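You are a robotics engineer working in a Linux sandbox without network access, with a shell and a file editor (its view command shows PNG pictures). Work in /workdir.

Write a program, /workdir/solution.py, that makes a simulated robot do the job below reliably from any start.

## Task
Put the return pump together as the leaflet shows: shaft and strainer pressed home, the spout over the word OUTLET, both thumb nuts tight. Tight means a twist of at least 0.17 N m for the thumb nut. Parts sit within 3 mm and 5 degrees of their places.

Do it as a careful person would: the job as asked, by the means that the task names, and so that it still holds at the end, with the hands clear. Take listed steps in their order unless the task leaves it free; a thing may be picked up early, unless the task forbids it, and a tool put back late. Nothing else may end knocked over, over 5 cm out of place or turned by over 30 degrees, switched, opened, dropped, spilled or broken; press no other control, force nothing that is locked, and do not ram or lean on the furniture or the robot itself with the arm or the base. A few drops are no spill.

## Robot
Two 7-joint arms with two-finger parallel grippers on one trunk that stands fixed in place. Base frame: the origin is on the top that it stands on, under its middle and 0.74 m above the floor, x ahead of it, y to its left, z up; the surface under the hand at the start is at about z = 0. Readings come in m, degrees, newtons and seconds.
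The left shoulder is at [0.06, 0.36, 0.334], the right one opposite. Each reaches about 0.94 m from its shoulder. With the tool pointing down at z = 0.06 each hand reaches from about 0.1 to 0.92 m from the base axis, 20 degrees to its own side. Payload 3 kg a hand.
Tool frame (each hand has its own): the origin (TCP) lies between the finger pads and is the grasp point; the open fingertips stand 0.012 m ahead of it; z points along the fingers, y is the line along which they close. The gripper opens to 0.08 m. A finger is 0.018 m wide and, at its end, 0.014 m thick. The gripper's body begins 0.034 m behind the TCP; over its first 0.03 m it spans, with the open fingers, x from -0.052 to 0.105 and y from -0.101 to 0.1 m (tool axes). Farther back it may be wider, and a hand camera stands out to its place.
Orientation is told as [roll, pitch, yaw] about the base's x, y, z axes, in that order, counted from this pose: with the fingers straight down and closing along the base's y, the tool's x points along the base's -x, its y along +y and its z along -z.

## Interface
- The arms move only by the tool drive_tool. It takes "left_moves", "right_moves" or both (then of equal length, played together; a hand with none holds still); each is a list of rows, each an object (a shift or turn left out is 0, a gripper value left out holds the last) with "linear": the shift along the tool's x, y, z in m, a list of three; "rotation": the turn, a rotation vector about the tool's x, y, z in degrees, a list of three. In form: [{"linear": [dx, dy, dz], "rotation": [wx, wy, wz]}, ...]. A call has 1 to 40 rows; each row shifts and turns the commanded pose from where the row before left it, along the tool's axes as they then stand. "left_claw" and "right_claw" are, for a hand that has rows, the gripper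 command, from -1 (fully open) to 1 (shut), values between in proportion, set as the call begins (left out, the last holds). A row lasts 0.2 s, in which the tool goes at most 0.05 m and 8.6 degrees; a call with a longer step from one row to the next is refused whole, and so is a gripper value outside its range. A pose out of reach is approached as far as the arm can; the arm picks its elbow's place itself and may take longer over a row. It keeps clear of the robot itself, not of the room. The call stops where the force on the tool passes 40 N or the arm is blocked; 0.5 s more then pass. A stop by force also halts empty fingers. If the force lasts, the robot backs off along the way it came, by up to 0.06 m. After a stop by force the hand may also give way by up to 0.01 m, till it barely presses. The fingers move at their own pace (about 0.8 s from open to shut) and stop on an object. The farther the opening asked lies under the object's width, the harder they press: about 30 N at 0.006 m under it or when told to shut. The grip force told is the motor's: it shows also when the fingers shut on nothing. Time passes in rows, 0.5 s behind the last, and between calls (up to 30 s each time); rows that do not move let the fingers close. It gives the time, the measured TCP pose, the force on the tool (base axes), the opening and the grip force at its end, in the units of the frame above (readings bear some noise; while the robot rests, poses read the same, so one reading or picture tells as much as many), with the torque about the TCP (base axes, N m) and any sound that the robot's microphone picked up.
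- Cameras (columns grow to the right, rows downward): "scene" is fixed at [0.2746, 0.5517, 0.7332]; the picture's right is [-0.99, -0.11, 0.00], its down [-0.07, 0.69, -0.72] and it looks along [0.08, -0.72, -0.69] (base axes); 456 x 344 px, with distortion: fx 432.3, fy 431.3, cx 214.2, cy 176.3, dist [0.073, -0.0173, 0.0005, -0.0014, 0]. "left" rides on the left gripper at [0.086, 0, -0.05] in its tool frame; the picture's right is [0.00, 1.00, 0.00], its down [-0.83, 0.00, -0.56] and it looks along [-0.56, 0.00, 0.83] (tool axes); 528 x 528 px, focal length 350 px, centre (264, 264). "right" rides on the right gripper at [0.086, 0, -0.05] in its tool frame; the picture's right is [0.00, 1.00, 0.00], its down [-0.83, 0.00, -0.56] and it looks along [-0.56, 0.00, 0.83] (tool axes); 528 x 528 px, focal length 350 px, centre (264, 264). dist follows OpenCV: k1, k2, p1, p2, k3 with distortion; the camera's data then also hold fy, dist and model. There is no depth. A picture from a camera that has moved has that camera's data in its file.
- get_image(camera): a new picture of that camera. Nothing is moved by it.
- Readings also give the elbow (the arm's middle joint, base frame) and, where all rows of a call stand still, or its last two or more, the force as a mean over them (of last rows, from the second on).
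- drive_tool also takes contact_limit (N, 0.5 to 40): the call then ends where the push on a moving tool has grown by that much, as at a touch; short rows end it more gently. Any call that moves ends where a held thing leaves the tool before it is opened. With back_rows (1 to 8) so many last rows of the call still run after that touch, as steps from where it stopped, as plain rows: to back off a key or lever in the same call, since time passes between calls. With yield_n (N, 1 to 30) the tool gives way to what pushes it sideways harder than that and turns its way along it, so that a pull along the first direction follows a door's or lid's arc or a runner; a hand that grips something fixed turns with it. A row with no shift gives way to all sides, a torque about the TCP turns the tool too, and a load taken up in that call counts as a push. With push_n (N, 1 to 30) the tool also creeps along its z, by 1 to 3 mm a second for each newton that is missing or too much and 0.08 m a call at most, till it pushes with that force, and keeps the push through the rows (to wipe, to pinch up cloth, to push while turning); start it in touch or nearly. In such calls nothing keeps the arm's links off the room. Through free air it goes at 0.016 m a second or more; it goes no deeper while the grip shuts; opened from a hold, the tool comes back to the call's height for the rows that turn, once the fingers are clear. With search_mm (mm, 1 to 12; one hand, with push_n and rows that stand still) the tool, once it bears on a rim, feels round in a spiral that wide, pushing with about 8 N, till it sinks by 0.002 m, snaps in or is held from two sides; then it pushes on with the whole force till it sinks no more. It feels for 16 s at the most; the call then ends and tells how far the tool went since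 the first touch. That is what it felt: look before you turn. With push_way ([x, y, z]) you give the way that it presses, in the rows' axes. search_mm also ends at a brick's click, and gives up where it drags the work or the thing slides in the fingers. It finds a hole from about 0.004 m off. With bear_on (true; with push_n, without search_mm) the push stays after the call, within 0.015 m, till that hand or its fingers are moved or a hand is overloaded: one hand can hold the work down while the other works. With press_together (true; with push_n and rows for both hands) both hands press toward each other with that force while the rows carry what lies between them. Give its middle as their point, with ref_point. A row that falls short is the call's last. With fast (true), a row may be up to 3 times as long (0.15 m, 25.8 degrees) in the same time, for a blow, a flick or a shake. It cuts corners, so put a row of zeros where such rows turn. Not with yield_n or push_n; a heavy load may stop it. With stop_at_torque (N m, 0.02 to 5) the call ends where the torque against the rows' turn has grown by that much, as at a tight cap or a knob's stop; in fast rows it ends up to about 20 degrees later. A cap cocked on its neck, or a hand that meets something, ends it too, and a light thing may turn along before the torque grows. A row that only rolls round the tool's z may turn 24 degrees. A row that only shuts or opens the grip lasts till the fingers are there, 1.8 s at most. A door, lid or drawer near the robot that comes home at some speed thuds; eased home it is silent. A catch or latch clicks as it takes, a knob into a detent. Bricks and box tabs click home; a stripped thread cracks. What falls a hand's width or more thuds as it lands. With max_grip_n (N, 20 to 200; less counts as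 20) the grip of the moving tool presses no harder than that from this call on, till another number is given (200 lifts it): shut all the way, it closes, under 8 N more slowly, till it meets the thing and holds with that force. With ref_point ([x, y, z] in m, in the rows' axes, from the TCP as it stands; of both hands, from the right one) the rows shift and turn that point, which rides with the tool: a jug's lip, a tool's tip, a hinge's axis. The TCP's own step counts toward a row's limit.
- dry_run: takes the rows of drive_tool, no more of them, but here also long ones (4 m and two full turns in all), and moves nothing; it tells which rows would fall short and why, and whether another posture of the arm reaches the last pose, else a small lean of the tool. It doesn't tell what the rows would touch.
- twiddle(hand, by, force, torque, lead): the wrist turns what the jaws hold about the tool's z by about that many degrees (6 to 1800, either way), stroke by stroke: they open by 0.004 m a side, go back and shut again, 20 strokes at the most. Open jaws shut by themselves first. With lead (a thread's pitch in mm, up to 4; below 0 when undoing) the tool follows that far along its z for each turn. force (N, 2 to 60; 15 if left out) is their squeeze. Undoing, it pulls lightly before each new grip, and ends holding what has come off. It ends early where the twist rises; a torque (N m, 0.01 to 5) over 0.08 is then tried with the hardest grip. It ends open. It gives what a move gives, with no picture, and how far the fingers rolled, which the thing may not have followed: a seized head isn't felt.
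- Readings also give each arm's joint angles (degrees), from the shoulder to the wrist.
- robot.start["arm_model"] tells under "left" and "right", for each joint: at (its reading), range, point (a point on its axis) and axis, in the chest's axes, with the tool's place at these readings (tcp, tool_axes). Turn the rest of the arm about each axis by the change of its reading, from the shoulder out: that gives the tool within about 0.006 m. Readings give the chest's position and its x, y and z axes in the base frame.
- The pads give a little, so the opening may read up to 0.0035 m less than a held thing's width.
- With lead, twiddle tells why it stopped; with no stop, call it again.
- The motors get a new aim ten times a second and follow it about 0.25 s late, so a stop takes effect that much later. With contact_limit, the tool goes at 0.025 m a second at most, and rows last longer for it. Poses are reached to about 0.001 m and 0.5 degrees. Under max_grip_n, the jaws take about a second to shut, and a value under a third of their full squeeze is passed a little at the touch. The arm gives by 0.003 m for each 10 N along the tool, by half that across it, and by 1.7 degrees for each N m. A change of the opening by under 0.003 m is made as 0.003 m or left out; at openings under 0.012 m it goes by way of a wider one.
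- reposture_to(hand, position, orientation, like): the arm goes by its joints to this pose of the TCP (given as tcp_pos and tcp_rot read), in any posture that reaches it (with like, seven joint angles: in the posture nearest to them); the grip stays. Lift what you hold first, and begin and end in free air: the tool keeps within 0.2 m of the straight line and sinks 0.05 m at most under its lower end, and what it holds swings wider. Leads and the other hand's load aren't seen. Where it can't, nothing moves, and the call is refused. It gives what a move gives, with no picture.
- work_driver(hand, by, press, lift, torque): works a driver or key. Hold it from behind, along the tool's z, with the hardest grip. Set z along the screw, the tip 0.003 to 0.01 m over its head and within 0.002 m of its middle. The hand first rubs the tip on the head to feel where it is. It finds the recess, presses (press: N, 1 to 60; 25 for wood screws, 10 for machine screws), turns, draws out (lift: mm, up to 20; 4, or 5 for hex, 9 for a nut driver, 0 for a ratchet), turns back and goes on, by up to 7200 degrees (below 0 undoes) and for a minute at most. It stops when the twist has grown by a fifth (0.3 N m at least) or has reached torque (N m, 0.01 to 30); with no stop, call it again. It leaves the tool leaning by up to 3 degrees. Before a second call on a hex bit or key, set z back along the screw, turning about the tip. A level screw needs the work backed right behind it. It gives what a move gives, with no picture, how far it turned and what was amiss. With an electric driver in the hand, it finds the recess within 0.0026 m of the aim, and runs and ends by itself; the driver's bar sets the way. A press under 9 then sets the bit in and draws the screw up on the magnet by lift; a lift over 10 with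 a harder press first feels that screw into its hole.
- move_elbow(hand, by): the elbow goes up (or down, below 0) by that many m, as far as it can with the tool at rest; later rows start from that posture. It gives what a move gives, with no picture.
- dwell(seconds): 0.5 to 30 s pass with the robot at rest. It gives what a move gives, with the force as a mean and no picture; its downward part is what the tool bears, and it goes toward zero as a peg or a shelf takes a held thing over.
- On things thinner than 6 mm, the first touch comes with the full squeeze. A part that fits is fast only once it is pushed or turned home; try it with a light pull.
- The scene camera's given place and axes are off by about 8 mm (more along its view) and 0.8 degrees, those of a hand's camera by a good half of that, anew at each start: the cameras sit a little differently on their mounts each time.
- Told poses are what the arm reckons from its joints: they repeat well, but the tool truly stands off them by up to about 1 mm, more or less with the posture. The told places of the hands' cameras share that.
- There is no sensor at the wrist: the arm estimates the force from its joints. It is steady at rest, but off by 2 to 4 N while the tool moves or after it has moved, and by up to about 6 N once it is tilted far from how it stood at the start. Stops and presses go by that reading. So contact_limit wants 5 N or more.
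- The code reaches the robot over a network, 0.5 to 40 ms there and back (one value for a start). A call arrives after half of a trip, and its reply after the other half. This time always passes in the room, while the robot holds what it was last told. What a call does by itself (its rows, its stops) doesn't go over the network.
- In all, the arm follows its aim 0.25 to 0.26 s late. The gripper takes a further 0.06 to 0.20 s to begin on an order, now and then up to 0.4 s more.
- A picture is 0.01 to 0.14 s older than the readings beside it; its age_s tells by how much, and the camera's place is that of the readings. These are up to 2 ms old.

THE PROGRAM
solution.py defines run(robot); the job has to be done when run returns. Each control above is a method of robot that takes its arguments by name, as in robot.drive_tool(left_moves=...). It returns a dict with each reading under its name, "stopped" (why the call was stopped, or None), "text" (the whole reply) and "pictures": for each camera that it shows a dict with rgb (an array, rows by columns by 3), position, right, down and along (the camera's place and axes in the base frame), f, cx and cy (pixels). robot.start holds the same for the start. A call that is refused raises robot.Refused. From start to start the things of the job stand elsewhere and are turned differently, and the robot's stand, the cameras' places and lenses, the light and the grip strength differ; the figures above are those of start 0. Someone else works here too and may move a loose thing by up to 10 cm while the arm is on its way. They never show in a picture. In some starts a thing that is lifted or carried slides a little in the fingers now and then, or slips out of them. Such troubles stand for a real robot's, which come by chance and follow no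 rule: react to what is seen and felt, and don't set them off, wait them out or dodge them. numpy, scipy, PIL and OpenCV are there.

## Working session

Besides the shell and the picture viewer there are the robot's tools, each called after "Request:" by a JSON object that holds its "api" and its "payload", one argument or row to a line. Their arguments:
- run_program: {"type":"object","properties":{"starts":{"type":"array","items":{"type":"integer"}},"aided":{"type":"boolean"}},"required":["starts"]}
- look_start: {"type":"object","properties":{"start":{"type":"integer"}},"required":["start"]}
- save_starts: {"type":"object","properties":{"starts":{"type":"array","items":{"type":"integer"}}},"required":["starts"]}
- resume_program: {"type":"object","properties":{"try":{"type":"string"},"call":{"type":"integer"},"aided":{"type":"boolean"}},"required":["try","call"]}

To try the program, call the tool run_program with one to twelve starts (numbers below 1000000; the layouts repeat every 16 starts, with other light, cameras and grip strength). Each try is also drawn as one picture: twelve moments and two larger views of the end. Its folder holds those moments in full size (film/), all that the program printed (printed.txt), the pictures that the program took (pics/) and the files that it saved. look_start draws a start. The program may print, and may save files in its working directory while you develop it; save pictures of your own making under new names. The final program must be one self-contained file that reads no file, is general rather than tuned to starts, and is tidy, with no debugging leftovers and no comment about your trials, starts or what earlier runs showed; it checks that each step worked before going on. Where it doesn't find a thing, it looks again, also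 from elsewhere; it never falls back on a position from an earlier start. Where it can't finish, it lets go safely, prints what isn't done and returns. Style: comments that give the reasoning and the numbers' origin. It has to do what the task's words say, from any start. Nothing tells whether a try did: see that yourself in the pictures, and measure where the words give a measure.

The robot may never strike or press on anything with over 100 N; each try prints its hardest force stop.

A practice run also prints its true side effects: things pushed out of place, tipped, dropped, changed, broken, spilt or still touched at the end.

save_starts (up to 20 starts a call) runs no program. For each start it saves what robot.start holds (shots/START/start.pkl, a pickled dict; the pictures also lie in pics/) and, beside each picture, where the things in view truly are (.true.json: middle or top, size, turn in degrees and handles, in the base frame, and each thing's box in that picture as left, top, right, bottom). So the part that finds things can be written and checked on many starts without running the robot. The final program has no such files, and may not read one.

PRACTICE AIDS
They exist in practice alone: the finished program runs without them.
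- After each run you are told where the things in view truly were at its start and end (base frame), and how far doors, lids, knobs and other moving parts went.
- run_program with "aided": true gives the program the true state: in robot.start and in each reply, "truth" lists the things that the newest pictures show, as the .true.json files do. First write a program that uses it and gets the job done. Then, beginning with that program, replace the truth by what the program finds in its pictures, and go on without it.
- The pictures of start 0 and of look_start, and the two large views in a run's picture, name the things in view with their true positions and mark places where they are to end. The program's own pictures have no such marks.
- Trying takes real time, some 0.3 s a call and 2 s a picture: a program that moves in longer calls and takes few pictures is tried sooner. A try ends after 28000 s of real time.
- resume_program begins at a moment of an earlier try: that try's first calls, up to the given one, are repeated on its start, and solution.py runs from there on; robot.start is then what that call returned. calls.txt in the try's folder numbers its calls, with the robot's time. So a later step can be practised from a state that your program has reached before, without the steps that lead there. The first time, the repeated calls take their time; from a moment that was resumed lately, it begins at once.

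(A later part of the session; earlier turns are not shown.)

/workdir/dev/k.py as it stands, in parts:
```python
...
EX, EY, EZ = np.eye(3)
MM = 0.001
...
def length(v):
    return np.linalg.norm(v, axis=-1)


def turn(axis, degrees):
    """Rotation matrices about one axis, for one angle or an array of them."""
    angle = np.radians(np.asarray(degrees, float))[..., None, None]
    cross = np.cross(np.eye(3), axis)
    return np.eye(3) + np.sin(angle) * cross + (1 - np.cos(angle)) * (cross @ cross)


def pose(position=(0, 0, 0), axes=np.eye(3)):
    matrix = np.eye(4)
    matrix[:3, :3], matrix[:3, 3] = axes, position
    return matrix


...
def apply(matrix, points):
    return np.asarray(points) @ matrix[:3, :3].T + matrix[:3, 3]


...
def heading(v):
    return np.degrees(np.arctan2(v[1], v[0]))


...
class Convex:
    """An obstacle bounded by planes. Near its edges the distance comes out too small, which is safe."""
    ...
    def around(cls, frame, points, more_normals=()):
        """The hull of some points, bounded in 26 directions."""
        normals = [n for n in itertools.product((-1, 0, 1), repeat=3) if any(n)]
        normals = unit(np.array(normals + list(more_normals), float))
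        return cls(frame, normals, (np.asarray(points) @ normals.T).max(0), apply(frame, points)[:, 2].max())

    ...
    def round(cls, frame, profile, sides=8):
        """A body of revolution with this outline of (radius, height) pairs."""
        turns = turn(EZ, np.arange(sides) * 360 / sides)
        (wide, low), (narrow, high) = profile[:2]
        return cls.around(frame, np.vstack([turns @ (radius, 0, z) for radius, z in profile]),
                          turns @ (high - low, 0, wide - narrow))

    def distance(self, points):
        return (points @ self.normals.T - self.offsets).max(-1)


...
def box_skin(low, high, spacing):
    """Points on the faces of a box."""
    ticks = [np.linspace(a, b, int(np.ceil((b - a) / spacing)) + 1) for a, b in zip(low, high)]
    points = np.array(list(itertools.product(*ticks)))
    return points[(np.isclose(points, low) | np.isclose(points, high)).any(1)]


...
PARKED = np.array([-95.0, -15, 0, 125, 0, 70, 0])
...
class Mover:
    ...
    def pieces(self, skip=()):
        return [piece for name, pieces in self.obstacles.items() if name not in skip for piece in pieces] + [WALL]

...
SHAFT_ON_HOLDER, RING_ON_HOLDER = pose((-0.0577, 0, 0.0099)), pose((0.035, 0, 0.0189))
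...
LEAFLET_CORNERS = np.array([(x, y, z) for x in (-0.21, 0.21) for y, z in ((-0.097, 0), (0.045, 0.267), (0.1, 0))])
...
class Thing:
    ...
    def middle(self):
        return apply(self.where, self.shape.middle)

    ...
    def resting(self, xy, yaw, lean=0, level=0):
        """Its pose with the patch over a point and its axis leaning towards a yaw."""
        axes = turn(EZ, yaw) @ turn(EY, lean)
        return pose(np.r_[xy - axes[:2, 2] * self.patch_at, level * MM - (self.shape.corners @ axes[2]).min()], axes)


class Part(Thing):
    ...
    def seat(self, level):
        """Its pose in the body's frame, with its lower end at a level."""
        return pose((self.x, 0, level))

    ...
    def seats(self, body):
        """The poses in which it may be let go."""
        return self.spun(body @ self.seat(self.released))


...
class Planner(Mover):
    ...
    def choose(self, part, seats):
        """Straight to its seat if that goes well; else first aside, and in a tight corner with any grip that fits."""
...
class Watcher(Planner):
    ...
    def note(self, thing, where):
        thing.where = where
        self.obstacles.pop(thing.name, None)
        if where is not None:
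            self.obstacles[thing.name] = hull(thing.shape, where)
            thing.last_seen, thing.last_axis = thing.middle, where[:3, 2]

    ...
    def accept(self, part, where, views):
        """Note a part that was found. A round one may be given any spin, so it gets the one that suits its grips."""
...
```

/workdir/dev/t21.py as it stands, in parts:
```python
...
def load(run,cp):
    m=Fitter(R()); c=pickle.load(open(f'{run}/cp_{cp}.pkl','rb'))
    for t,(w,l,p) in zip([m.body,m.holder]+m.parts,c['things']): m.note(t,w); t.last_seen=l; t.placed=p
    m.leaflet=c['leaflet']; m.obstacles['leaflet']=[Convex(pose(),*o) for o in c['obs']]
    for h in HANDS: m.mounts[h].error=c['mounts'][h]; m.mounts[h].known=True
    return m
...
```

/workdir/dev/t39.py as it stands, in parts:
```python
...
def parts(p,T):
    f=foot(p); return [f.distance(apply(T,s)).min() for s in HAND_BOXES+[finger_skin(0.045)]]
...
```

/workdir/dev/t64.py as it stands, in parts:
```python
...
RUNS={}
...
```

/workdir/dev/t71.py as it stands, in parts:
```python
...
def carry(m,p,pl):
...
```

```bash
cd /workdir/dev && grep -h -B8 -A2 "did not arrive: None" ../runs/077_start216/log.txt | cut -c1-220 | head -24; echo; grep -h "    via" ../runs/077*/log.txt | awk '{print $NF}' | sort -n | uniq -c | tr '\n' ';'; echo; grep -h "CARRY" ../runs/077*/log.txt | wc -l; grep -h "force" ../runs/077_start209/log.txt | grep -v "push on" | cut -c1-220 | head
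```

```text
909 1298     ! enter left [293.  -19.7 162. ] F ('inst', [-2.2, 0.2, 4.0]) T -0.28 gap 0.0349 stopped in row 7 (left hand): the force on the tool changed by as much as was asked; the c  
910 1299      enter left [293.  -19.7 161.9] F [-2.19, 0.09, 3.82] T -0.28 gap 0.0349   
911 1300      enter left [292.8 -19.6 161.6] F [-3.17, 0.62, 6.28] T -0.31 gap 0.0349   
912 1301      enter left [292.6 -19.6 161.2] F [-3.44, 1.23, 9.89] T -0.33 gap 0.0349   
912 1301   ENTER False aside [1.3 0. ] F [-2.4  0.2  7.8] level 128.1 off [1.  0.6]
914 1303   inhand 1 0.81 est [291.8 -19.3 163.6] tilt 0.6 | true-est [1.2 0.3 0.4] tilt 1 z [0.141, 0.186] moved(tool) [-0.3  0.3  0.5] [-0.  -0.8  0.1] pump [0.2 0.5 0.5] shot 73
918 1317   LEG right 2 from [ -30.  -61.   -6.  144.  -71.    9. -106.] to [  10.  -76.   -8.  150.  -95.  -12. -141.] got [  11.  -74.   -6.  143. -122.  -12. -112.] other [  45.   30.    6.  105.   16.  102. -164.]
926 1332   LEG right 2 from [  63.  -55.   -2.  146. -135.  -11. -134.] to [  41.  -70.  -13.  135. -146.  -17.  -99.] got [  24.  -67.  -15.  143. -105.  -28. -140.] other [  45.   30.    6.  105.   16.  102. -164.]
926 1332   TRAVELFAIL right the right arm did not arrive: None goal [-95. -15.   0. 125.   0.  70.   0.] L [  44.6   30.2    5.8  105.1   15.7  101.7 -163.6] R [  24.4  -67.2  -15.2  142.9 -104.6  -27.6 -139.7]
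926 1332 TROUBLE strainer the right arm did not arrive: None ['mount', 'take_aim', 'side_view', 'make_way', 'travel', 'travel', 'leg', 'leg']
929 1338   CARRY from [292.6 -19.3 174.7] floor 50.0
931 1339     via [292.1 -19.5 182. ] dq 4.0

     22 0.0;     57 1.0;     39 2.0;     32 3.0;     24 4.0;     21 5.0;     25 6.0;     19 7.0;     18 8.0;     13 9.0;     18 10.0;     25 11.0;      8 12.0;      2 13.0;      7 14.0;      1 17.0;      1 19.0;      1 20.0;      2 21.0;      2 22.0;      1 23.0;      1 25.0;      1 26.0;      1 45.0;
117
172 278     ! enter left [290.4 -20.7 171.1] F ('inst', [-1.1, -0.3, 1.6]) T 0.01 gap 0.0367 stopped in row 8 (left hand): the force on the tool changed by as much as was asked; the c  
205 332     ! press left [290.4 -21.3 103.2] F [-1.63, 1.25, 28.68] T -0.13 gap 0.0363 stopped in row 3 (left hand): the force on the tool passed its limit at 40 N (the readings pop 
341 535     ! enter right [294.   31.1 135.8] F ('inst', [0.8, 2.4, -0.1]) T -0.13 gap 0.0234 stopped in row 5 (right hand): the force on the tool changed by as much as was asked; the   
350 546     ! enter right [290.2  31.3 135.2] F ('inst', [1.1, 1.2, 1.9]) T -0.16 gap 0.0234 stopped in row 6 (right hand): the force on the tool changed by as much as was asked; the   
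524 817     ! enter left [286.5 -70.5 131.8] F ('inst', [1.4, 3.0, 0.5]) T 0.47 gap 0.0234 stopped in row 6 (left hand): the force on the tool changed by as much as was asked; the c  
877 1278     ! enter right [291.6 -20.3 161.2] F ('inst', [-1.2, 1.8, 2.5]) T 0.22 gap 0.0349 stopped in row 8 (right hand): the force on the tool changed by as much as was asked; the   
885 1288     ! enter right [290.6 -20.2 161.2] F ('inst', [-0.5, 0.8, 0.6]) T 0.05 gap 0.0349 stopped in row 7 (right hand): the force on the tool changed by as much as was asked; the   
894 1300     ! enter right [291.3 -21.1 160.4] F ('inst', [-0.1, 1.2, -0.6]) T 0.04 gap 0.0349 stopped in row 8 (right hand): the force on the tool changed by as much as was asked; the   
```

```bash
cd /workdir/dev && cat > t76.py <<'E'
# made-up layouts within the ranges of the real ones: is there a plan, and a clear carry, for each part?
from t71 import *
def room(m,pts,skip): return min(q.distance(pts).min() for q in m.pieces(skip))
def feet(xy): return min(length(xy-(0.06,s*0.36)) for s in (1,-1))
def layout(seed):
    rng=np.random.default_rng(seed); U=rng.uniform; m=load(RUNS[0],'look'); yaw=heading(m.body.where[:3,0])
    m.now.update({'left_joint angles':PARKED,'right_joint angles':PARKED})
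    for t in [m.holder]+m.parts: m.note(t,None)
    by=U(-0.23,0.24); m.note(m.body,pose((0.24 if rng.random()<0.15 else 0.29,by,0),turn(EZ,yaw)))
    m.leaflet=pose((U(0.51,0.66),np.clip(by+U(-0.14,0.14),-0.22,0.32),0),turn(EZ,U(-111,-70)))
    corners=LEAFLET_CORNERS+np.sign(LEAFLET_CORNERS)*0.004
    m.obstacles["leaflet"]=[Convex.around(m.leaflet,corners,[(0,-0.267,0.142),(0,0.267,0.055)])]
    skin=box_skin((-0.085,-0.04,0.005),(0.085,0.04,0.006),0.01)
    for _ in range(999):
        w=pose((U(0.1,0.39),by+U(0.2,0.38),0),turn(EZ,U(-130,-55))); c=apply(w,skin)
        if w[1,3]<0.56 and feet(w[:2,3])>0.15 and min(map(feet,c[:,:2]))>0.085 and length(c[:,:2]).min()>0.09 and room(m,c,[])>0.03: break
    m.note(m.holder,w); m.accept(m.shaft,w@SHAFT_ON_HOLDER,[]); m.accept(m.ring,w@RING_ON_HOLDER,[])
    for p in [m.impeller,m.cover,m.strainer]+m.nuts:
        for _ in range(999):
            xy=np.array([U(0.06,0.47),by+(U(-0.12,0.24) if p is m.impeller else U(-0.45,0.12))])
            w=p.resting(xy,U(0,360),p.rests[0][0]); c=apply(w,p.skin)+EZ*MM
            if xy[1]>-0.64 and feet(xy)>0.139 and min(map(feet,c[:,:2]))>0.11 and length(c[:,:2]).min()>0.075 and room(m,c,[p.name])>0.028: break
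        m.note(p,w)
        if p is not m.strainer: m.accept(p,w,[])
    return m
def upto(seed,k):
    m=layout(seed)
    for p in m.parts[:k]: m.note(p,m.body.where@p.seat(p.seated)); p.placed=True
    return m
if __name__=='__main__':
  for seed in range(int(sys.argv[1]),int(sys.argv[2]),2):
    out=[]
    for k in range(7):
        m=upto(seed,k); p=m.parts[k]; at=p.middle[:2]
        pl=m.choose(p,p.seats(m.body.where)); r=pl and carry(m,p,pl)
        out.append((f"{pl.cost:4.1f}{'r' if pl.is_relay else ' '}"+('' if r and r[2]<0.27 else f'[top {r and round(r[2],2)}]')) if pl else f'NONE({at[0]:.2f},{at[1]:.2f})')
    print(seed,f'{m.body.middle[0]:.2f} {m.body.middle[1]:5.2f}',*out,flush=True)
E
(python t76.py 0 80 > r0.txt 2>&1 & python t76.py 1 80 > r1.txt 2>&1; wait); sort -n r0.txt r1.txt | grep "NONE\|top\|Error"
```

```text
Still running in the background as job /tmp/bash_jobs.1000/519c17056d83 (pid 21433).
```

```bash
cd /workdir/dev; ls /tmp/bash_jobs.1000/519c17056d83; wc -l r0.txt r1.txt; sort -n r0.txt r1.txt | grep "NONE\|top\|Error" | head -40
```

```text
pid
stderr
stdout
waiter
  25 r0.txt
  27 r1.txt
  52 total
9 0.29  0.18  2.2   4.1   3.5   0.8   4.2   4.0r  7.4r[top None]
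13 0.29  0.18  2.1   2.5   3.4   0.5   4.7r  6.1r[top None]  2.6 
20 0.29 -0.10  1.7   1.2   3.2   1.3   6.6r NONE(0.09,-0.02)  1.9r
25 0.24 -0.15  2.0   2.1   3.7   2.4  10.6 [top 0.36] NONE(0.43,-0.51)  1.6r
```

```bash
cd /workdir/dev; cat t76.py; sort -n r0.txt r1.txt; wc -l ../src/*.py
```

```text
# made-up layouts within the ranges of the real ones: is there a plan, and a clear carry, for each part?
from t71 import *
def room(m,pts,skip): return min(q.distance(pts).min() for q in m.pieces(skip))
def feet(xy): return min(length(xy-(0.06,s*0.36)) for s in (1,-1))
def layout(seed):
    rng=np.random.default_rng(seed); U=rng.uniform; m=load(RUNS[0],'look'); yaw=heading(m.body.where[:3,0])
    m.now.update({'left_joint angles':PARKED,'right_joint angles':PARKED})
    for t in [m.holder]+m.parts: m.note(t,None)
    by=U(-0.23,0.24); m.note(m.body,pose((0.24 if rng.random()<0.15 else 0.29,by,0),turn(EZ,yaw)))
    m.leaflet=pose((U(0.51,0.66),np.clip(by+U(-0.14,0.14),-0.22,0.32),0),turn(EZ,U(-111,-70)))
    corners=LEAFLET_CORNERS+np.sign(LEAFLET_CORNERS)*0.004
    m.obstacles["leaflet"]=[Convex.around(m.leaflet,corners,[(0,-0.267,0.142),(0,0.267,0.055)])]
    skin=box_skin((-0.085,-0.04,0.005),(0.085,0.04,0.006),0.01)
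    for _ in range(999):
        w=pose((U(0.1,0.39),by+U(0.2,0.38),0),turn(EZ,U(-130,-55))); c=apply(w,skin)
        if w[1,3]<0.56 and feet(w[:2,3])>0.15 and min(map(feet,c[:,:2]))>0.085 and length(c[:,:2]).min()>0.09 and room(m,c,[])>0.03: break
    m.note(m.holder,w); m.accept(m.shaft,w@SHAFT_ON_HOLDER,[]); m.accept(m.ring,w@RING_ON_HOLDER,[])
    for p in [m.impeller,m.cover,m.strainer]+m.nuts:
        for _ in range(999):
            xy=np.array([U(0.06,0.47),by+(U(-0.12,0.24) if p is m.impeller else U(-0.45,0.12))])
            w=p.resting(xy,U(0,360),p.rests[0][0]); c=apply(w,p.skin)+EZ*MM
            if xy[1]>-0.64 and feet(xy)>0.139 and min(map(feet,c[:,:2]))>0.11 and length(c[:,:2]).min()>0.075 and room(m,c,[p.name])>0.028: break
        m.note(p,w)
        if p is not m.strainer: m.accept(p,w,[])
    return m
def upto(seed,k):
    m=layout(seed)
    for p in m.parts[:k]: m.note(p,m.body.where@p.seat(p.seated)); p.placed=True
    return m
if __name__=='__main__':
  for seed in range(int(sys.argv[1]),int(sys.argv[2]),2):
    out=[]
    for k in range(7):
        m=upto(seed,k); p=m.parts[k]; at=p.middle[:2]
        pl=m.choose(p,p.seats(m.body.where)); r=pl and carry(m,p,pl)
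        out.append((f"{pl.cost:4.1f}{'r' if pl.is_relay else ' '}"+('' if r and r[2]<0.27 else f'[top {r and round(r[2],2)}]')) if pl else f'NONE({at[0]:.2f},{at[1]:.2f})')
    print(seed,f'{m.body.middle[0]:.2f} {m.body.middle[1]:5.2f}',*out,flush=True)
0 0.29  0.07  1.5   1.3   3.0   2.3   3.8   3.2   1.5r
1 0.29  0.01  2.3   1.3   3.5   2.7   2.8r  6.3   2.5 
2 0.29 -0.11  1.1   1.6   3.0   1.4   6.1r  4.0   5.9r
3 0.29 -0.19  1.6   1.2   3.2   2.1   3.8   5.5r  2.3r
4 0.29  0.21  2.0   1.4   5.1   0.9   4.0   2.5r  0.7r
5 0.29  0.15  1.6   3.0   3.4   1.0   4.4   2.9   3.4r
6 0.29  0.02  1.1   1.1   2.7   1.8   2.9   9.0r  4.2 
7 0.29  0.06  1.1   1.4   2.7   0.9   0.6r  3.0   2.5 
8 0.29 -0.08  1.1   2.2   3.0   1.4   7.3r  2.1r  3.8 
9 0.29  0.18  2.2   4.1   3.5   0.8   4.2   4.0r  7.4r[top None]
10 0.29  0.22  2.4   3.6   5.2   0.9   6.8   2.7r 12.7r
11 0.29 -0.17  0.7   1.1   2.7   0.9  10.3r  1.5r  4.0 
12 0.29 -0.11  1.9   1.1   3.4   2.0   3.9   2.8r  1.8r
13 0.29  0.18  2.1   2.5   3.4   0.5   4.7r  6.1r[top None]  2.6 
14 0.29  0.16  2.2   1.7   4.2   2.0   3.1r  3.8   1.5r
15 0.29  0.10  2.4   1.2   4.5   1.8   4.8   6.2r  2.9 
16 0.29  0.04  0.8   2.4   2.8   2.2   5.1   2.2r  6.3r
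17 0.29  0.17  3.0   1.1   4.7   2.0   4.6   1.9r  4.3r
18 0.29 -0.04  1.2   1.4   2.8   0.9   3.8   4.1r  3.0r
19 0.29 -0.03  1.1   1.4   2.8   0.2   6.8   3.8r  8.5r
20 0.29 -0.10  1.7   1.2   3.2   1.3   6.6r NONE(0.09,-0.02)  1.9r
21 0.29  0.14  1.5   1.4   3.1   1.2   4.9r  4.2r  4.6r
22 0.29 -0.06  1.0   2.2   2.9   0.6   0.8r  4.7   3.8r
23 0.29  0.10  1.1   1.2   2.7   0.9   2.3r  3.0   4.9r
24 0.29 -0.07  1.2   1.3   3.0   0.3   2.7r  7.2r  4.0 
25 0.24 -0.15  2.0   2.1   3.7   2.4  10.6 [top 0.36] NONE(0.43,-0.51)  1.6r
26 0.29  0.00  0.9   1.7   2.8   0.6   6.3   4.0r  4.7r
27 0.29  0.10  1.5   1.5   3.7   0.7   3.6   1.0r  4.7r
28 0.29  0.17  2.4   1.6   4.4   2.6   4.5   4.4   4.7 
29 0.29 -0.21  2.1   1.3   3.4   1.6   6.4   4.4   5.7 
30 0.29 -0.12  1.7   1.4   3.4   3.2   4.6r  6.0   3.0 
31 0.24  0.19  2.2   1.4   4.9   1.4   5.7   2.9   3.3r
32 0.29 -0.15  1.4   1.3   3.1   2.6   6.1r  5.6  10.4r
33 0.29 -0.02  2.6   1.6   3.4   2.0   3.9   3.8   3.2 
34 0.29 -0.23  1.7   1.2   2.8   1.9   6.2r  4.8   4.8r
35 0.29 -0.07  1.3   1.8   3.2   1.3   4.2r  3.4   1.8r
36 0.29 -0.15  1.8   1.4   3.5   2.3   4.3r  7.0   4.3 
37 0.29  0.10  2.2   1.9   5.7   1.5   1.8r  5.4r  2.7 
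38 0.29 -0.00  0.9   2.3   3.0   0.5   6.4r  1.4r  2.5 
39 0.29  0.01  0.8   1.6   2.7   0.8   4.9   4.2r  3.5r
40 0.29  0.11  1.5   1.2   2.8   3.3   1.2r  2.0r  2.9 
41 0.29  0.22  2.3   2.7   5.1   3.0   4.5   2.6   3.0 
42 0.29  0.13  1.5   1.5   3.4   1.2   4.7r  3.1   2.7 
43 0.24  0.08  4.8   2.4   3.3   2.9   1.9r  4.1   7.6r
44 0.29 -0.17  1.0   1.5   2.7   1.7   2.2r  2.0r  7.6r
45 0.29  0.04  2.0   1.2   2.9   0.6   6.7r  3.5   3.4 
46 0.24  0.20  2.3   1.6   4.4   1.2   0.9r  2.7   3.3r
47 0.29  0.12  2.1   1.4   2.9   1.7   2.0r  4.5   7.0r
48 0.29 -0.05  0.9   2.9   2.9   0.5   1.6r  2.6r  2.5 
49 0.29 -0.06  1.0   1.7   3.0   0.9   2.7r  9.9r  8.2r
51 0.29  0.21  2.3   3.6   4.8   5.6   4.7   2.9   3.2r
53 0.29 -0.22  2.0   1.2   3.1   1.7   4.4r  1.9r  2.9 
   126 ../src/a_geom.py
   136 ../src/b_arm.py
   340 ../src/c_move.py
   161 ../src/d_shapes.py
   251 ../src/e_view.py
   185 ../src/f_parts.py
   218 ../src/g_plan.py
   409 ../src/h_look.py
   171 ../src/i_carry.py
   267 ../src/j_fit.py
   105 ../src/k_screw.py
    49 ../src/z_run.py
  2418 total
```

```bash
cd /workdir; cat src/g_plan.py
```

```text
# ------------------------------------------------------------------ choosing a hand and a grip
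STAND_OFF = 0.06  # from this far before a grip, the hand's camera has the part in the middle of its picture
TIPS = np.array([[0.009, 0, 0.012], [-0.009, 0, 0.012]])  # the corners of the fingertips
# Costs of a plan: up to EASY no joint, obstacle or lean is near its limit; beyond HOPELESS it is not tried.
EASY, HOPELESS = 6.0, 16.0
SWEEP = 100.0  # degrees, of all joints together, that a plain carry across the bench takes
# A way to take a part: the pose of the point between the pads, the part's width there, how far below that
# point the fingertips may reach, an extra cost, and how far behind that point the TCP stays.
Grip = collections.namedtuple("Grip", "pinch width depth cost back", defaults=[0.0])
# Rough grips: the tool's spin, its lean (beyond 50 degrees the gripper's back meets the bench) and its roll, the place
# along the part from -1 to 1, how far the part is beside the fingers' middle, and whether only their tips take it.
ROUGH_WAYS = list(itertools.product(range(0, 360, 15), (-50, -25, 0, 25, 50), [0], (0, -0.7, 0.7), (0, -0.01, 0.01),
                                    (0, 1)))
ROUGH_RANGE = (0, -55, -15, -0.92, -0.027, 0), (360, 55, 15, 0.92, 0.027, 1)


def grip(height, tilt=0.0, spin=0.0):
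    """A tool pose in a part's frame: the TCP on its axis, the fingers leaning about their closing line."""
    return pose(EZ * height, turn(EZ, spin) @ POINTING_DOWN @ turn(EY, tilt))


def centring_grips(part, where):
    """The grips that centre a part at rest between the pads; leaning ones reach no deeper than a straight one."""
    lying = abs(where[2, 2]) < 0.9
    tools = [where @ grip(part.grip_at, tilt, spin) for tilt in range(-180, 180, 15)
             for spin in range(0, 360, 180 if lying else 30)]
    return [Grip(tool, part.width, np.inf if lying else 0.012, 0) for tool in tools
            if angle_between(tool[:3, 2], -EZ) < (62 if lying else 47)]


def pinches(ring, where):
    """Squeezed from outside the ring gives way, so it is pinched by its wall, 5 mm from the fingertips."""
    walls = [where @ grip(ring.grip_at, 0, spin) @ pose(EY * side * RING.solids[0].radius)
             for spin in range(0, 360, 15) for side in (1, -1)]
    return [Grip(wall @ pose(axes=turn(EY, tilt)), ring.width, 0.008, 0, back=0.007)
            for wall in walls for tilt in range(-45, 46, 15)]


def rough_grips(part, where, ways):
    """Grips to get a part that is not upright out of a corner; it may twist, or be raked in, as they close."""
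    if where[2, 2] > 0.9 or part.shape in (RING, COVER):
        return []
    skin, found = apply(where, part.skin), []
    for spin, tilt, roll, along, aside, shallow in ways:
        axes = level_axes(where) @ turn(EZ, spin) @ POINTING_DOWN @ turn(EY, tilt) @ turn(EX, roll)
        lengthwise = abs(axes[:, 1] @ where[:3, 2]) > 0.6
        if lengthwise and (abs(along) > 0.5 or part.shape is STRAINER):
            continue  # a finger would go into the strainer's open end, and carry it off
        point = apply(where, part.shape.middle * (1 + along))
        local = (skin - point) @ axes
        between_pads = local[np.abs(local[:, 0]) < 0.011, 1]
        width = np.ptp(between_pads) + 2 * abs(aside)
        centre = point + axes[:, 1] * ((between_pads.min() + between_pads.max()) / 2 + aside)
        cost = 1 + 3 * abs(np.sin(np.radians(2 * spin))) + abs(along) + min(200 * abs(aside), 2.5) + round(shallow)
        if width < OPEN - 0.012:
            found.append(Grip(pose(centre, axes), width, 5 * MM if round(shallow) else np.inf, cost))
    return found


def lean_cost(tool, lying):
    """A part that lies has to be turned upright, so leaning by 45 degrees at both ends is normal for it."""
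    return (angle_between(tool[:3, 2], -EZ) / (60 if lying else 45)) ** 2


def lifted(tool, part, held, level):
    """The tool pose raised until the part in it, and the fingers, are at least at this level."""
    lowest = min(apply(tool @ inverse(held), part.shape.corners)[:, 2].min(), tool[2, 3] - 0.02)
    return shifted(tool, EZ * max(0.0, level - lowest))


class Plan:
    """One hand takes a part where it has a certain width, and brings it to a target pose."""

    def __init__(self, cost, hand=None, held=None, width=0.0):
        self.cost, self.hand, self.width = cost, hand, width
        self.target, self.is_relay, self.troubles, self.sink = None, False, 0, 0.0
        self.held = held  # the tool's pose in the part's frame
        self.joints = None  # the posture in which the part sets out
        # Wide enough for some millimetres of error; inside the ring there is less room.
        self.opening = min(OPEN, width + (0.012 if width < 0.005 else 0.018))

    def by(self, hand):
        plan = copy.copy(self)
        plan.hand = hand
        return plan


class Planner(Mover):
    def __init__(self, robot):
        super().__init__(robot)
        self.costs = {}  # of the ways weighed for the present choice

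    def misses(self, hand, tool):
        """How much speaks against a pose of this hand: it has not worked out before, or much the same one has not."""
        gaps = [apart(failed, tool) for who, failed in self.setbacks if who == hand]
        return (sum(distance < 4 * MM and angle < 6 for distance, angle in gaps)
                + min(2, sum(distance < 0.03 and angle < 25 for distance, angle in gaps)))

    def options(self, part, where, grips=None):
        """Plans that begin with these grips, each raised until the fingers clear the bench, boards and rails."""
        grips = (pinches if part.shape is RING else centring_grips)(part, where) if grips is None else grips
        corners, plans = apply(where, part.shape.corners), []
        supports = [piece for piece in self.pieces([part.name])
                    if piece.top < max(corners[:, 2].min(), 0) + 0.012 and piece.distance(corners).min() < 0.04]
        for pinch, width, depth, cost, back in grips:
            tool, plan = pinch @ pose((0, 0, -back)), Plan(cost, width=width)
            tips = apply(tool, TIPS)[:, 2].min()
            fingers = apply(tool, np.vstack([finger_skin(plan.opening), finger_skin(width)]))
            raised = max(0, pinch[2, 3] - depth - tips, 0.5 * MM - fingers[:, 2].min())
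            for piece in supports:
                over = piece.distance(fingers * (1, 1, 0) + EZ * (piece.top - MM)) < 0.5 * MM
                raised = max(raised, piece.top + 0.5 * MM - fingers[over, 2].min(initial=1))
            plan.held = inverse(where) @ shifted(tool, EZ * raised)
            bite = pinch[2, 3] - tips - raised - abs(tool[2, 1]) * part.width / 2  # of the higher finger
            if bite > MM and part.hull.distance(apply(plan.held, HAND_SKIN)).min() > 4 * MM:
                # With little of the pads below the part's middle, the fingers are to feel for what is under it.
                plan.sink = 3 * MM if bite < 4 * MM else 0.0
                plan.cost += lean_cost(tool, abs(where[2, 2]) < 0.9) * (1 + shortfall(bite, 6 * MM) * 4)
                plan.cost += 3 * shortfall(bite, 6 * MM)
                plans += [plan.by(hand) for hand in HANDS]
        return plans

    def way_to_grip(self, tool):
        """Free air, stand-off and grip."""
        stand_off = tool @ pose((0, 0, -STAND_OFF))
        return [shifted(stand_off, EZ * max(0.03, TRAVEL_FLOOR + 0.05 - stand_off[2, 3])), stand_off, tool]

    def way_to_target(self, part, plan, target):
        """Free air and target."""
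        tool = target @ plan.held
        beneath = [piece.top + 0.028 for piece in self.pieces([part.name])
                   if piece.distance(target[:3, 3] * (1, 1, 0) + EZ * (piece.top - MM)) < 0.05]
        return [lifted(tool, part, plan.held, max([self.floor(plan.hand)] + beneath)), tool]

    def way_cost(self, hand, part, way, opening):
        """The cost of a way, and the posture at its beginning."""
        key = hand, len(way), opening, (way[-1].round(3) + 0.0).tobytes()
        if key not in self.costs:
            tools = [way[-2]] + [shifted(way[-1], EZ * rise) for rise in (2 * MM, 0.04)]
            room = min(self.hand_room(tool, opening, [part.name]) for tool in tools)
            cost, joints = self.best_posture(hand, way, start=READY) if room > 1.5 * MM else (np.inf, None)
            self.costs[key] = cost + 2 * shortfall(room, 0.012) + 2 * self.misses(hand, way[-1]), joints
        return self.costs[key]

    def plan_target(self, part, taken, targets, best):
        """A better plan than the best so far, with this grip and one of some target poses, or else that one."""
        for target in targets:
            tool = target @ taken.held
            cost = taken.cost + lean_cost(tool, abs(taken.held[2, 2]) < 0.8)
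            if cost + 0.4 < best.cost and angle_between(tool[:3, 2], -EZ) < 65:
                more, joints = self.way_cost(taken.hand, part, self.way_to_target(part, taken, target),
                                             taken.width + 0.008)
                # Where the posture has to change much on the way, the part is swung high and wide.
                cost += more + (0 if joints is None else np.clip(length(joints - taken.joints) / SWEEP - 1, 0, 2))
                if cost < best.cost:
                    best = copy.copy(taken)
                    best.cost, best.target = cost, target
        return best

    def plan(self, part, where, options, targets, worst):
        """The cheapest of some grips with one of some target poses, if one costs less than the worst."""
        best = Plan(worst)
        for taken in sorted(map(copy.copy, options), key=lambda plan: plan.cost):
            downward = any(angle_between((target @ taken.held)[:3, 2], -EZ) < 65 for target in targets)
            if downward and taken.cost + 1.0 < best.cost:
                cost, taken.joints = self.way_cost(taken.hand, part, self.way_to_grip(where @ taken.held),
                                                   taken.opening)
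                taken.cost += cost
                best = self.plan_target(part, taken, targets, best)
        return best if best.hand else None

    def free_places(self, part, near, count):
        """Places on the bench, well inside its edges and reach, with room all round; the nearest first."""
        points = grid((0.2, -0.33), (0.44, 0.33), 0.03).reshape(-1, 3) + EZ * 0.009
        room = np.min([piece.distance(points) for piece in self.pieces([part.name]) + TRUNK], 0)
        cost = length(points - near) + 3 * np.clip(0.11 - room, 0, None)
        places = []
        for point in points[room > 0.05][cost[room > 0.05].argsort()]:
            if all(length(point[:2] - place) > 0.1 for place in places):
                places.append(point[:2])
        return places[:count]

    def relay(self, part, options, seats, best, bearable):
        """A plan to lay a part where it can be taken at a bearable cost, if that beats the best plan, or else that."""
        # Setting a part down needs no precision, so an awkward grip counts for less there.
        worst = best.cost - 2.5 if best else HOPELESS
        # What lies is laid down again, and the rest as it was at first.
        upright = part.where[2, 2]
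        lean = next((lean for lean, _ in part.rests if lean % 180 and abs(upright) < 0.9), part.rests[0][0])
        for place in self.free_places(part, part.middle, 3):
            for yaw in range(0, 360 if lean or not part.is_round else 1, 45):
                rest = part.resting(place, yaw, lean)
                onward = self.plan(part, rest, self.options(part, rest), seats, min(worst, bearable))
                # A hand cannot lean enough to lay down what stands on its head, but it can tip it past its balance.
                laid = part.resting(place, yaw, 125) if upright < -0.9 else rest
                targets = part.spun(laid) if abs(upright) > 0.9 else [laid]
                relay = onward and self.plan(part, part.where, options, targets,
                                             min(HOPELESS, (worst - onward.cost) * 3))
                if relay:
                    best, worst, relay.is_relay = relay, onward.cost + relay.cost / 3, True
            if worst < EASY - 1:
                break
        return best

    def choose(self, part, seats):
        """Straight to its seat if that goes well; else first aside, and in a tight corner with any grip that fits."""
        self.costs, options = {}, self.options(part, part.where)
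        best = self.plan(part, part.where, options, seats, HOPELESS)
        if best and best.cost < EASY:
            return best
        for ways, bearable in ((ROUGH_WAYS, EASY), (self.random.uniform(*ROUGH_RANGE, (6000, 6)), 2 * EASY)):
            options += self.options(part, part.where, rough_grips(part, part.where, ways))
            best = self.relay(part, options, seats, best, bearable)
            if best:
                break
        return best
```

```bash
cd /workdir; cat src/a_geom.py src/b_arm.py
```

```text
"""Put the return pump together as its leaflet shows.

The order is shaft, impeller, seal ring, cover, both thumb nuts, strainer. The hand cameras look over
the bench, and measured outlines of the things are fitted to the pictures. Each part is taken by the
hand that reaches it best, seen in that hand together with the pump, felt into its seat, and seen
there before the next one is begun. A part that has been moved, or has slipped, is looked for again.
"""
import collections
import copy
import itertools
import re

import cv2
import numpy as np
from scipy.spatial.transform import Rotation

HANDS = ("left", "right")
EX, EY, EZ = np.eye(3)
MM = 0.001


class Trouble(Exception):
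    """A step did not work; the text says what was seen or felt."""


# ------------------------------------------------------------------ geometry
# Poses are 4 x 4 matrices in the base frame, lengths in m, angles in degrees.

POINTING_DOWN = np.diag([-1.0, 1.0, -1.0])  # the tool's axes at [0, 0, 0]


def unit(v):
    return v / np.maximum(np.linalg.norm(v, axis=-1, keepdims=True), 1e-12)


def length(v):
    return np.linalg.norm(v, axis=-1)


def turn(axis, degrees):
    """Rotation matrices about one axis, for one angle or an array of them."""
    angle = np.radians(np.asarray(degrees, float))[..., None, None]
    cross = np.cross(np.eye(3), axis)
    return np.eye(3) + np.sin(angle) * cross + (1 - np.cos(angle)) * (cross @ cross)


def pose(position=(0, 0, 0), axes=np.eye(3)):
    matrix = np.eye(4)
    matrix[:3, :3], matrix[:3, 3] = axes, position
    return matrix


def shifted(matrix, by):
    return pose(matrix[:3, 3] + by, matrix[:3, :3])


def apply(matrix, points):
    return np.asarray(points) @ matrix[:3, :3].T + matrix[:3, 3]


def inverse(matrix):
    return pose(-matrix[:3, :3].T @ matrix[:3, 3], matrix[:3, :3].T)


def rotvec(axes):
    return Rotation.from_matrix(axes).as_rotvec(degrees=True)


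def from_rotvec(vector):
    return Rotation.from_rotvec(vector, degrees=True).as_matrix()


def angle_between(a, b):
    return np.degrees(np.arctan2(length(np.cross(a, b)), np.dot(a, b)))


def heading(v):
    return np.degrees(np.arctan2(v[1], v[0]))


def wrapped(degrees):
    return (degrees + 180) % 360 - 180


def apart(a, b):
    """The distance and the angle between two poses."""
    return length(a[:3, 3] - b[:3, 3]), length(rotvec(a[:3, :3].T @ b[:3, :3]))


def between(a, b, share):
    """The pose that lies this share of the way from a to b."""
    axes = a[:3, :3] @ from_rotvec(share * rotvec(a[:3, :3].T @ b[:3, :3]))
    return pose(a[:3, 3] + share * (b[:3, 3] - a[:3, 3]), axes)


class Convex:
    """An obstacle bounded by planes. Near its edges the distance comes out too small, which is safe."""

    def __init__(self, frame, normals, offsets, top=0.0):
        self.top = top
        self.normals = np.asarray(normals, float) @ frame[:3, :3].T
        self.offsets = np.asarray(offsets, float) + self.normals @ frame[:3, 3]

    @classmethod
    def around(cls, frame, points, more_normals=()):
        """The hull of some points, bounded in 26 directions."""
        normals = [n for n in itertools.product((-1, 0, 1), repeat=3) if any(n)]
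        normals = unit(np.array(normals + list(more_normals), float))
        return cls(frame, normals, (np.asarray(points) @ normals.T).max(0), apply(frame, points)[:, 2].max())

    @classmethod
    def box(cls, frame, low, high):
        return cls.around(frame, list(itertools.product(*zip(low, high))))

    @classmethod
    def round(cls, frame, profile, sides=8):
        """A body of revolution with this outline of (radius, height) pairs."""
        turns = turn(EZ, np.arange(sides) * 360 / sides)
        (wide, low), (narrow, high) = profile[:2]
        return cls.around(frame, np.vstack([turns @ (radius, 0, z) for radius, z in profile]),
                          turns @ (high - low, 0, wide - narrow))

    def distance(self, points):
        return (points @ self.normals.T - self.offsets).max(-1)


# ------------------------------------------------------------------ the arms
# Link lengths, read from the joint points in robot.start["arm_model"].
UPPER_ARM, FOREARM, ELBOW_OFFSET, WRIST_OFFSET, WRIST_TO_TCP = 0.316, 0.384, 0.0825, 0.088, 0.207

# Balls that cover the right arm: (link, centre in that link's frame, radius), sized from pictures of it
# and from how near dry_run lets the other arm come. Link 0 is the foot, with its origin at the shoulder;
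# link 7 is the tool.
BALLS = [(0, (0, 0, -0.30), 0.085), (0, (-0.07, 0, -0.31), 0.095), (0, (0, 0, -0.23), 0.07),
         (0, (0, 0, -0.16), 0.065), (0, (0, 0, -0.09), 0.07),
         (1, (0, -0.062, 0), 0.078), (1, (0, 0.062, 0), 0.078),
         (2, (0, 0, 0.09), 0.068), (2, (0, 0, 0.16), 0.062), (2, (0, 0, 0.23), 0.062),
         (3, (0, -0.05, 0), 0.062), (3, (0, 0.05, 0), 0.062),
         (5, (0, 0, -0.30), 0.062), (5, (0, 0, -0.23), 0.06), (5, (0, 0.02, -0.16), 0.055),
         (5, (0, 0.065, -0.11), 0.04), (5, (0, 0.075, -0.06), 0.042), (5, (0, 0.07, 0), 0.055),
         (6, (0, 0, 0), 0.055), (6, (-0.088, 0, -0.03), 0.055), (6, (-0.088, 0, 0.02), 0.052),
         (7, (0, 0, -0.135), 0.05), (7, (-0.04, 0.045, -0.12), 0.033), (7, (-0.04, -0.045, -0.12), 0.033),
         (7, (0, -0.07, -0.068), 0.04), (7, (0, -0.025, -0.068), 0.042),
         (7, (0, 0.025, -0.068), 0.042), (7, (0, 0.07, -0.068), 0.04),
         (7, (-0.036, 0, -0.058), 0.03), (7, (0.052, 0, -0.075), 0.018), (7, (0.092, 0, -0.056), 0.026),
         (7, (0, -0.035, -0.012), 0.026), (7, (0, 0.035, -0.012), 0.026)]
BALL_LINK = np.array([ball[0] for ball in BALLS])
BALL_CENTRE = np.array([ball[1] for ball in BALLS], float)
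BALL_RADIUS = np.array([ball[2] for ball in BALLS])
BALL_IS_HAND = (BALL_LINK == 7) & (BALL_CENTRE[:, 2] > -0.1)


def box_skin(low, high, spacing):
    """Points on the faces of a box."""
    ticks = [np.linspace(a, b, int(np.ceil((b - a) / spacing)) + 1) for a, b in zip(low, high)]
    points = np.array(list(itertools.product(*ticks)))
    return points[(np.isclose(points, low) | np.isclose(points, high)).any(1)]


# The gripper's body, the lump on its back and its camera, in the tool's frame.
HAND_BOXES = [box_skin((-0.022, -0.102, -0.1), (0.022, 0.102, -0.034), 0.018),
              box_skin((-0.052, -0.02, -0.1), (0.03, 0.02, -0.036), 0.018),
              box_skin((0.072, -0.016, -0.075), (0.108, 0.016, -0.036), 0.018)]
HAND_SKIN = np.vstack(HAND_BOXES)
# A finger is 18 mm wide, 14 mm thick at its tip and 26 mm at its root.
FINGER = np.vstack([box_skin((-0.009, 0, -0.012), (0.009, 0.014, 0.012), 0.004),
                    box_skin((-0.011, 0.002, -0.034), (0.011, 0.026, -0.022), 0.012)])


def finger_skin(opening):
    """Points on both fingers."""
    finger = FINGER + EY * opening / 2
    return np.vstack([finger, finger * (1, -1, 1)])


class Arm:
    """Forward and inverse kinematics of one arm, in the joint angles that the robot tells."""

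    def __init__(self, hand, start):
        model = start["arm_model"][hand]
        self.shoulder = np.array(model["point"][0]) + start["chest position"]
        self.low, self.high = np.array(model["range"]).T
        mirror = np.sign(model["axis"][0][2])  # the left arm is the right one's mirror image
        self.sign = np.array([mirror, 1, mirror, 1, mirror, 1, mirror])
        self.centres = BALL_CENTRE * (1, mirror, 1)

    def frames(self, joints):
        """Axes and origins of links 0 to 7, for rows of joint angles."""
        q = np.atleast_2d(joints) * self.sign
        axes = [np.broadcast_to(np.eye(3), (len(q), 3, 3))]
        for k in range(7):
            axes.append(axes[-1] @ turn(EY if k % 2 else EZ, q[:, k]))
        shoulder = np.broadcast_to(self.shoulder, (len(q), 3))
        elbow = shoulder + axes[3] @ (ELBOW_OFFSET, 0, UPPER_ARM)
        wrist = elbow + axes[4] @ (-ELBOW_OFFSET, 0, FOREARM)
        tcp = wrist + axes[6] @ (-WRIST_OFFSET, 0, WRIST_TO_TCP)
        return np.stack(axes, 1), np.stack([shoulder] * 3 + [elbow] * 2 + [wrist] * 2 + [tcp], 1)

    def tool(self, joints):
        axes, origins = self.frames(joints)
        return pose(origins[0, 7], axes[0, 7])

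    def balls(self, joints):
        axes, origins = self.frames(joints)
        return origins[:, BALL_LINK] + np.einsum("nbij,bj->nbi", axes[:, BALL_LINK], self.centres)

    def slack(self, joints):
        """How far each posture is from its nearest joint stop."""
        return np.minimum(joints - self.low, self.high - joints).min(-1)

    def postures(self, tool, step=4.0):
        """Postures that reach a pose: with the last joint fixed, the others follow in closed form."""
        q7 = np.arange(self.low[6], self.high[6], step) * self.sign[6]
        axes6 = tool[:3, :3] @ turn(EZ, -q7)
        to_shoulder = self.shoulder - (tool[:3, 3] - axes6 @ (-WRIST_OFFSET, 0, WRIST_TO_TCP))
        upper, fore = np.hypot(UPPER_ARM, ELBOW_OFFSET), np.hypot(FOREARM, ELBOW_OFFSET)
        straight = np.arctan2(ELBOW_OFFSET, UPPER_ARM) + np.arctan2(ELBOW_OFFSET, FOREARM)
        found = []
        with np.errstate(invalid="ignore"):
            # The distance from wrist to shoulder sets the elbow's bend.
            cosine = (length(to_shoulder) ** 2 - upper ** 2 - fore ** 2) / (2 * upper * fore)
            q4 = np.degrees(straight + np.arccos(cosine))
            v4 = -turn(EY, -q4) @ (ELBOW_OFFSET, 0, UPPER_ARM) - (-ELBOW_OFFSET, 0, FOREARM)
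            v6 = np.einsum("nji,nj->ni", axes6, to_shoulder)
            # That same line, seen from links 4 and 6, sets the two joints between them.
            spread = np.arccos(v4[:, 2] / np.hypot(v6[:, 0], v6[:, 2]))
            for wrist_side in (1, -1):
                q6 = np.degrees(np.arctan2(-v6[:, 0], v6[:, 2]) + wrist_side * spread)
                v5 = np.einsum("nij,nj->ni", turn(EY, q6), v6)
                q5 = np.degrees(np.arctan2(0, v4[:, 0]) - np.arctan2(v5[:, 1], v5[:, 0]))
                axes3 = axes6 @ turn(EY, -q6) @ turn(EZ, -q5) @ turn(EY, -q4)
                for side in (1, -1):
                    q1 = np.degrees(np.arctan2(side * axes3[:, 1, 2], side * axes3[:, 0, 2]))
                    q2 = side * np.degrees(np.arccos(np.clip(axes3[:, 2, 2], -1, 1)))
                    q3 = np.degrees(np.arctan2(side * axes3[:, 2, 1], -side * axes3[:, 2, 0]))
                    found.append(np.c_[q1, q2, q3, q4, q5, q6, q7])
        joints = np.vstack(found) * self.sign
        joints = joints[np.isfinite(joints).all(1)]
        joints = self.low + (joints - self.low) % 360
        return joints[self.slack(joints) > 0]

    def jacobian(self, joints):
        axes, origins = self.frames(joints)
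        about = np.stack([axes[:, k + 1, :, 1 if k % 2 else 2] for k in range(7)], 1) * self.sign[:, None]
        through = origins[:, [0, 0, 0, 4, 5, 5, 7]]
        return np.concatenate([np.cross(about, origins[:, 7:] - through), about], 2).transpose(0, 2, 1)

    def nearby(self, joints, tool):
        """The postures next to the given ones that reach a pose; NaN where there is none."""
        joints = np.atleast_2d(joints).astype(float)
        for _ in range(6):
            axes, origins = self.frames(joints)
            twist = np.radians(rotvec(tool[:3, :3] @ axes[:, 7].transpose(0, 2, 1)))
            miss = np.c_[tool[:3, 3] - origins[:, 7], twist]
            jacobian = self.jacobian(joints)
            square = jacobian @ jacobian.transpose(0, 2, 1) + 1e-5 * np.eye(6)
            step = jacobian.transpose(0, 2, 1) @ np.linalg.solve(square, miss[..., None])
            joints = joints + np.clip(np.degrees(step[..., 0]), -20, 20)
        joints[length(miss) > 0.002] = np.nan
        return joints
```

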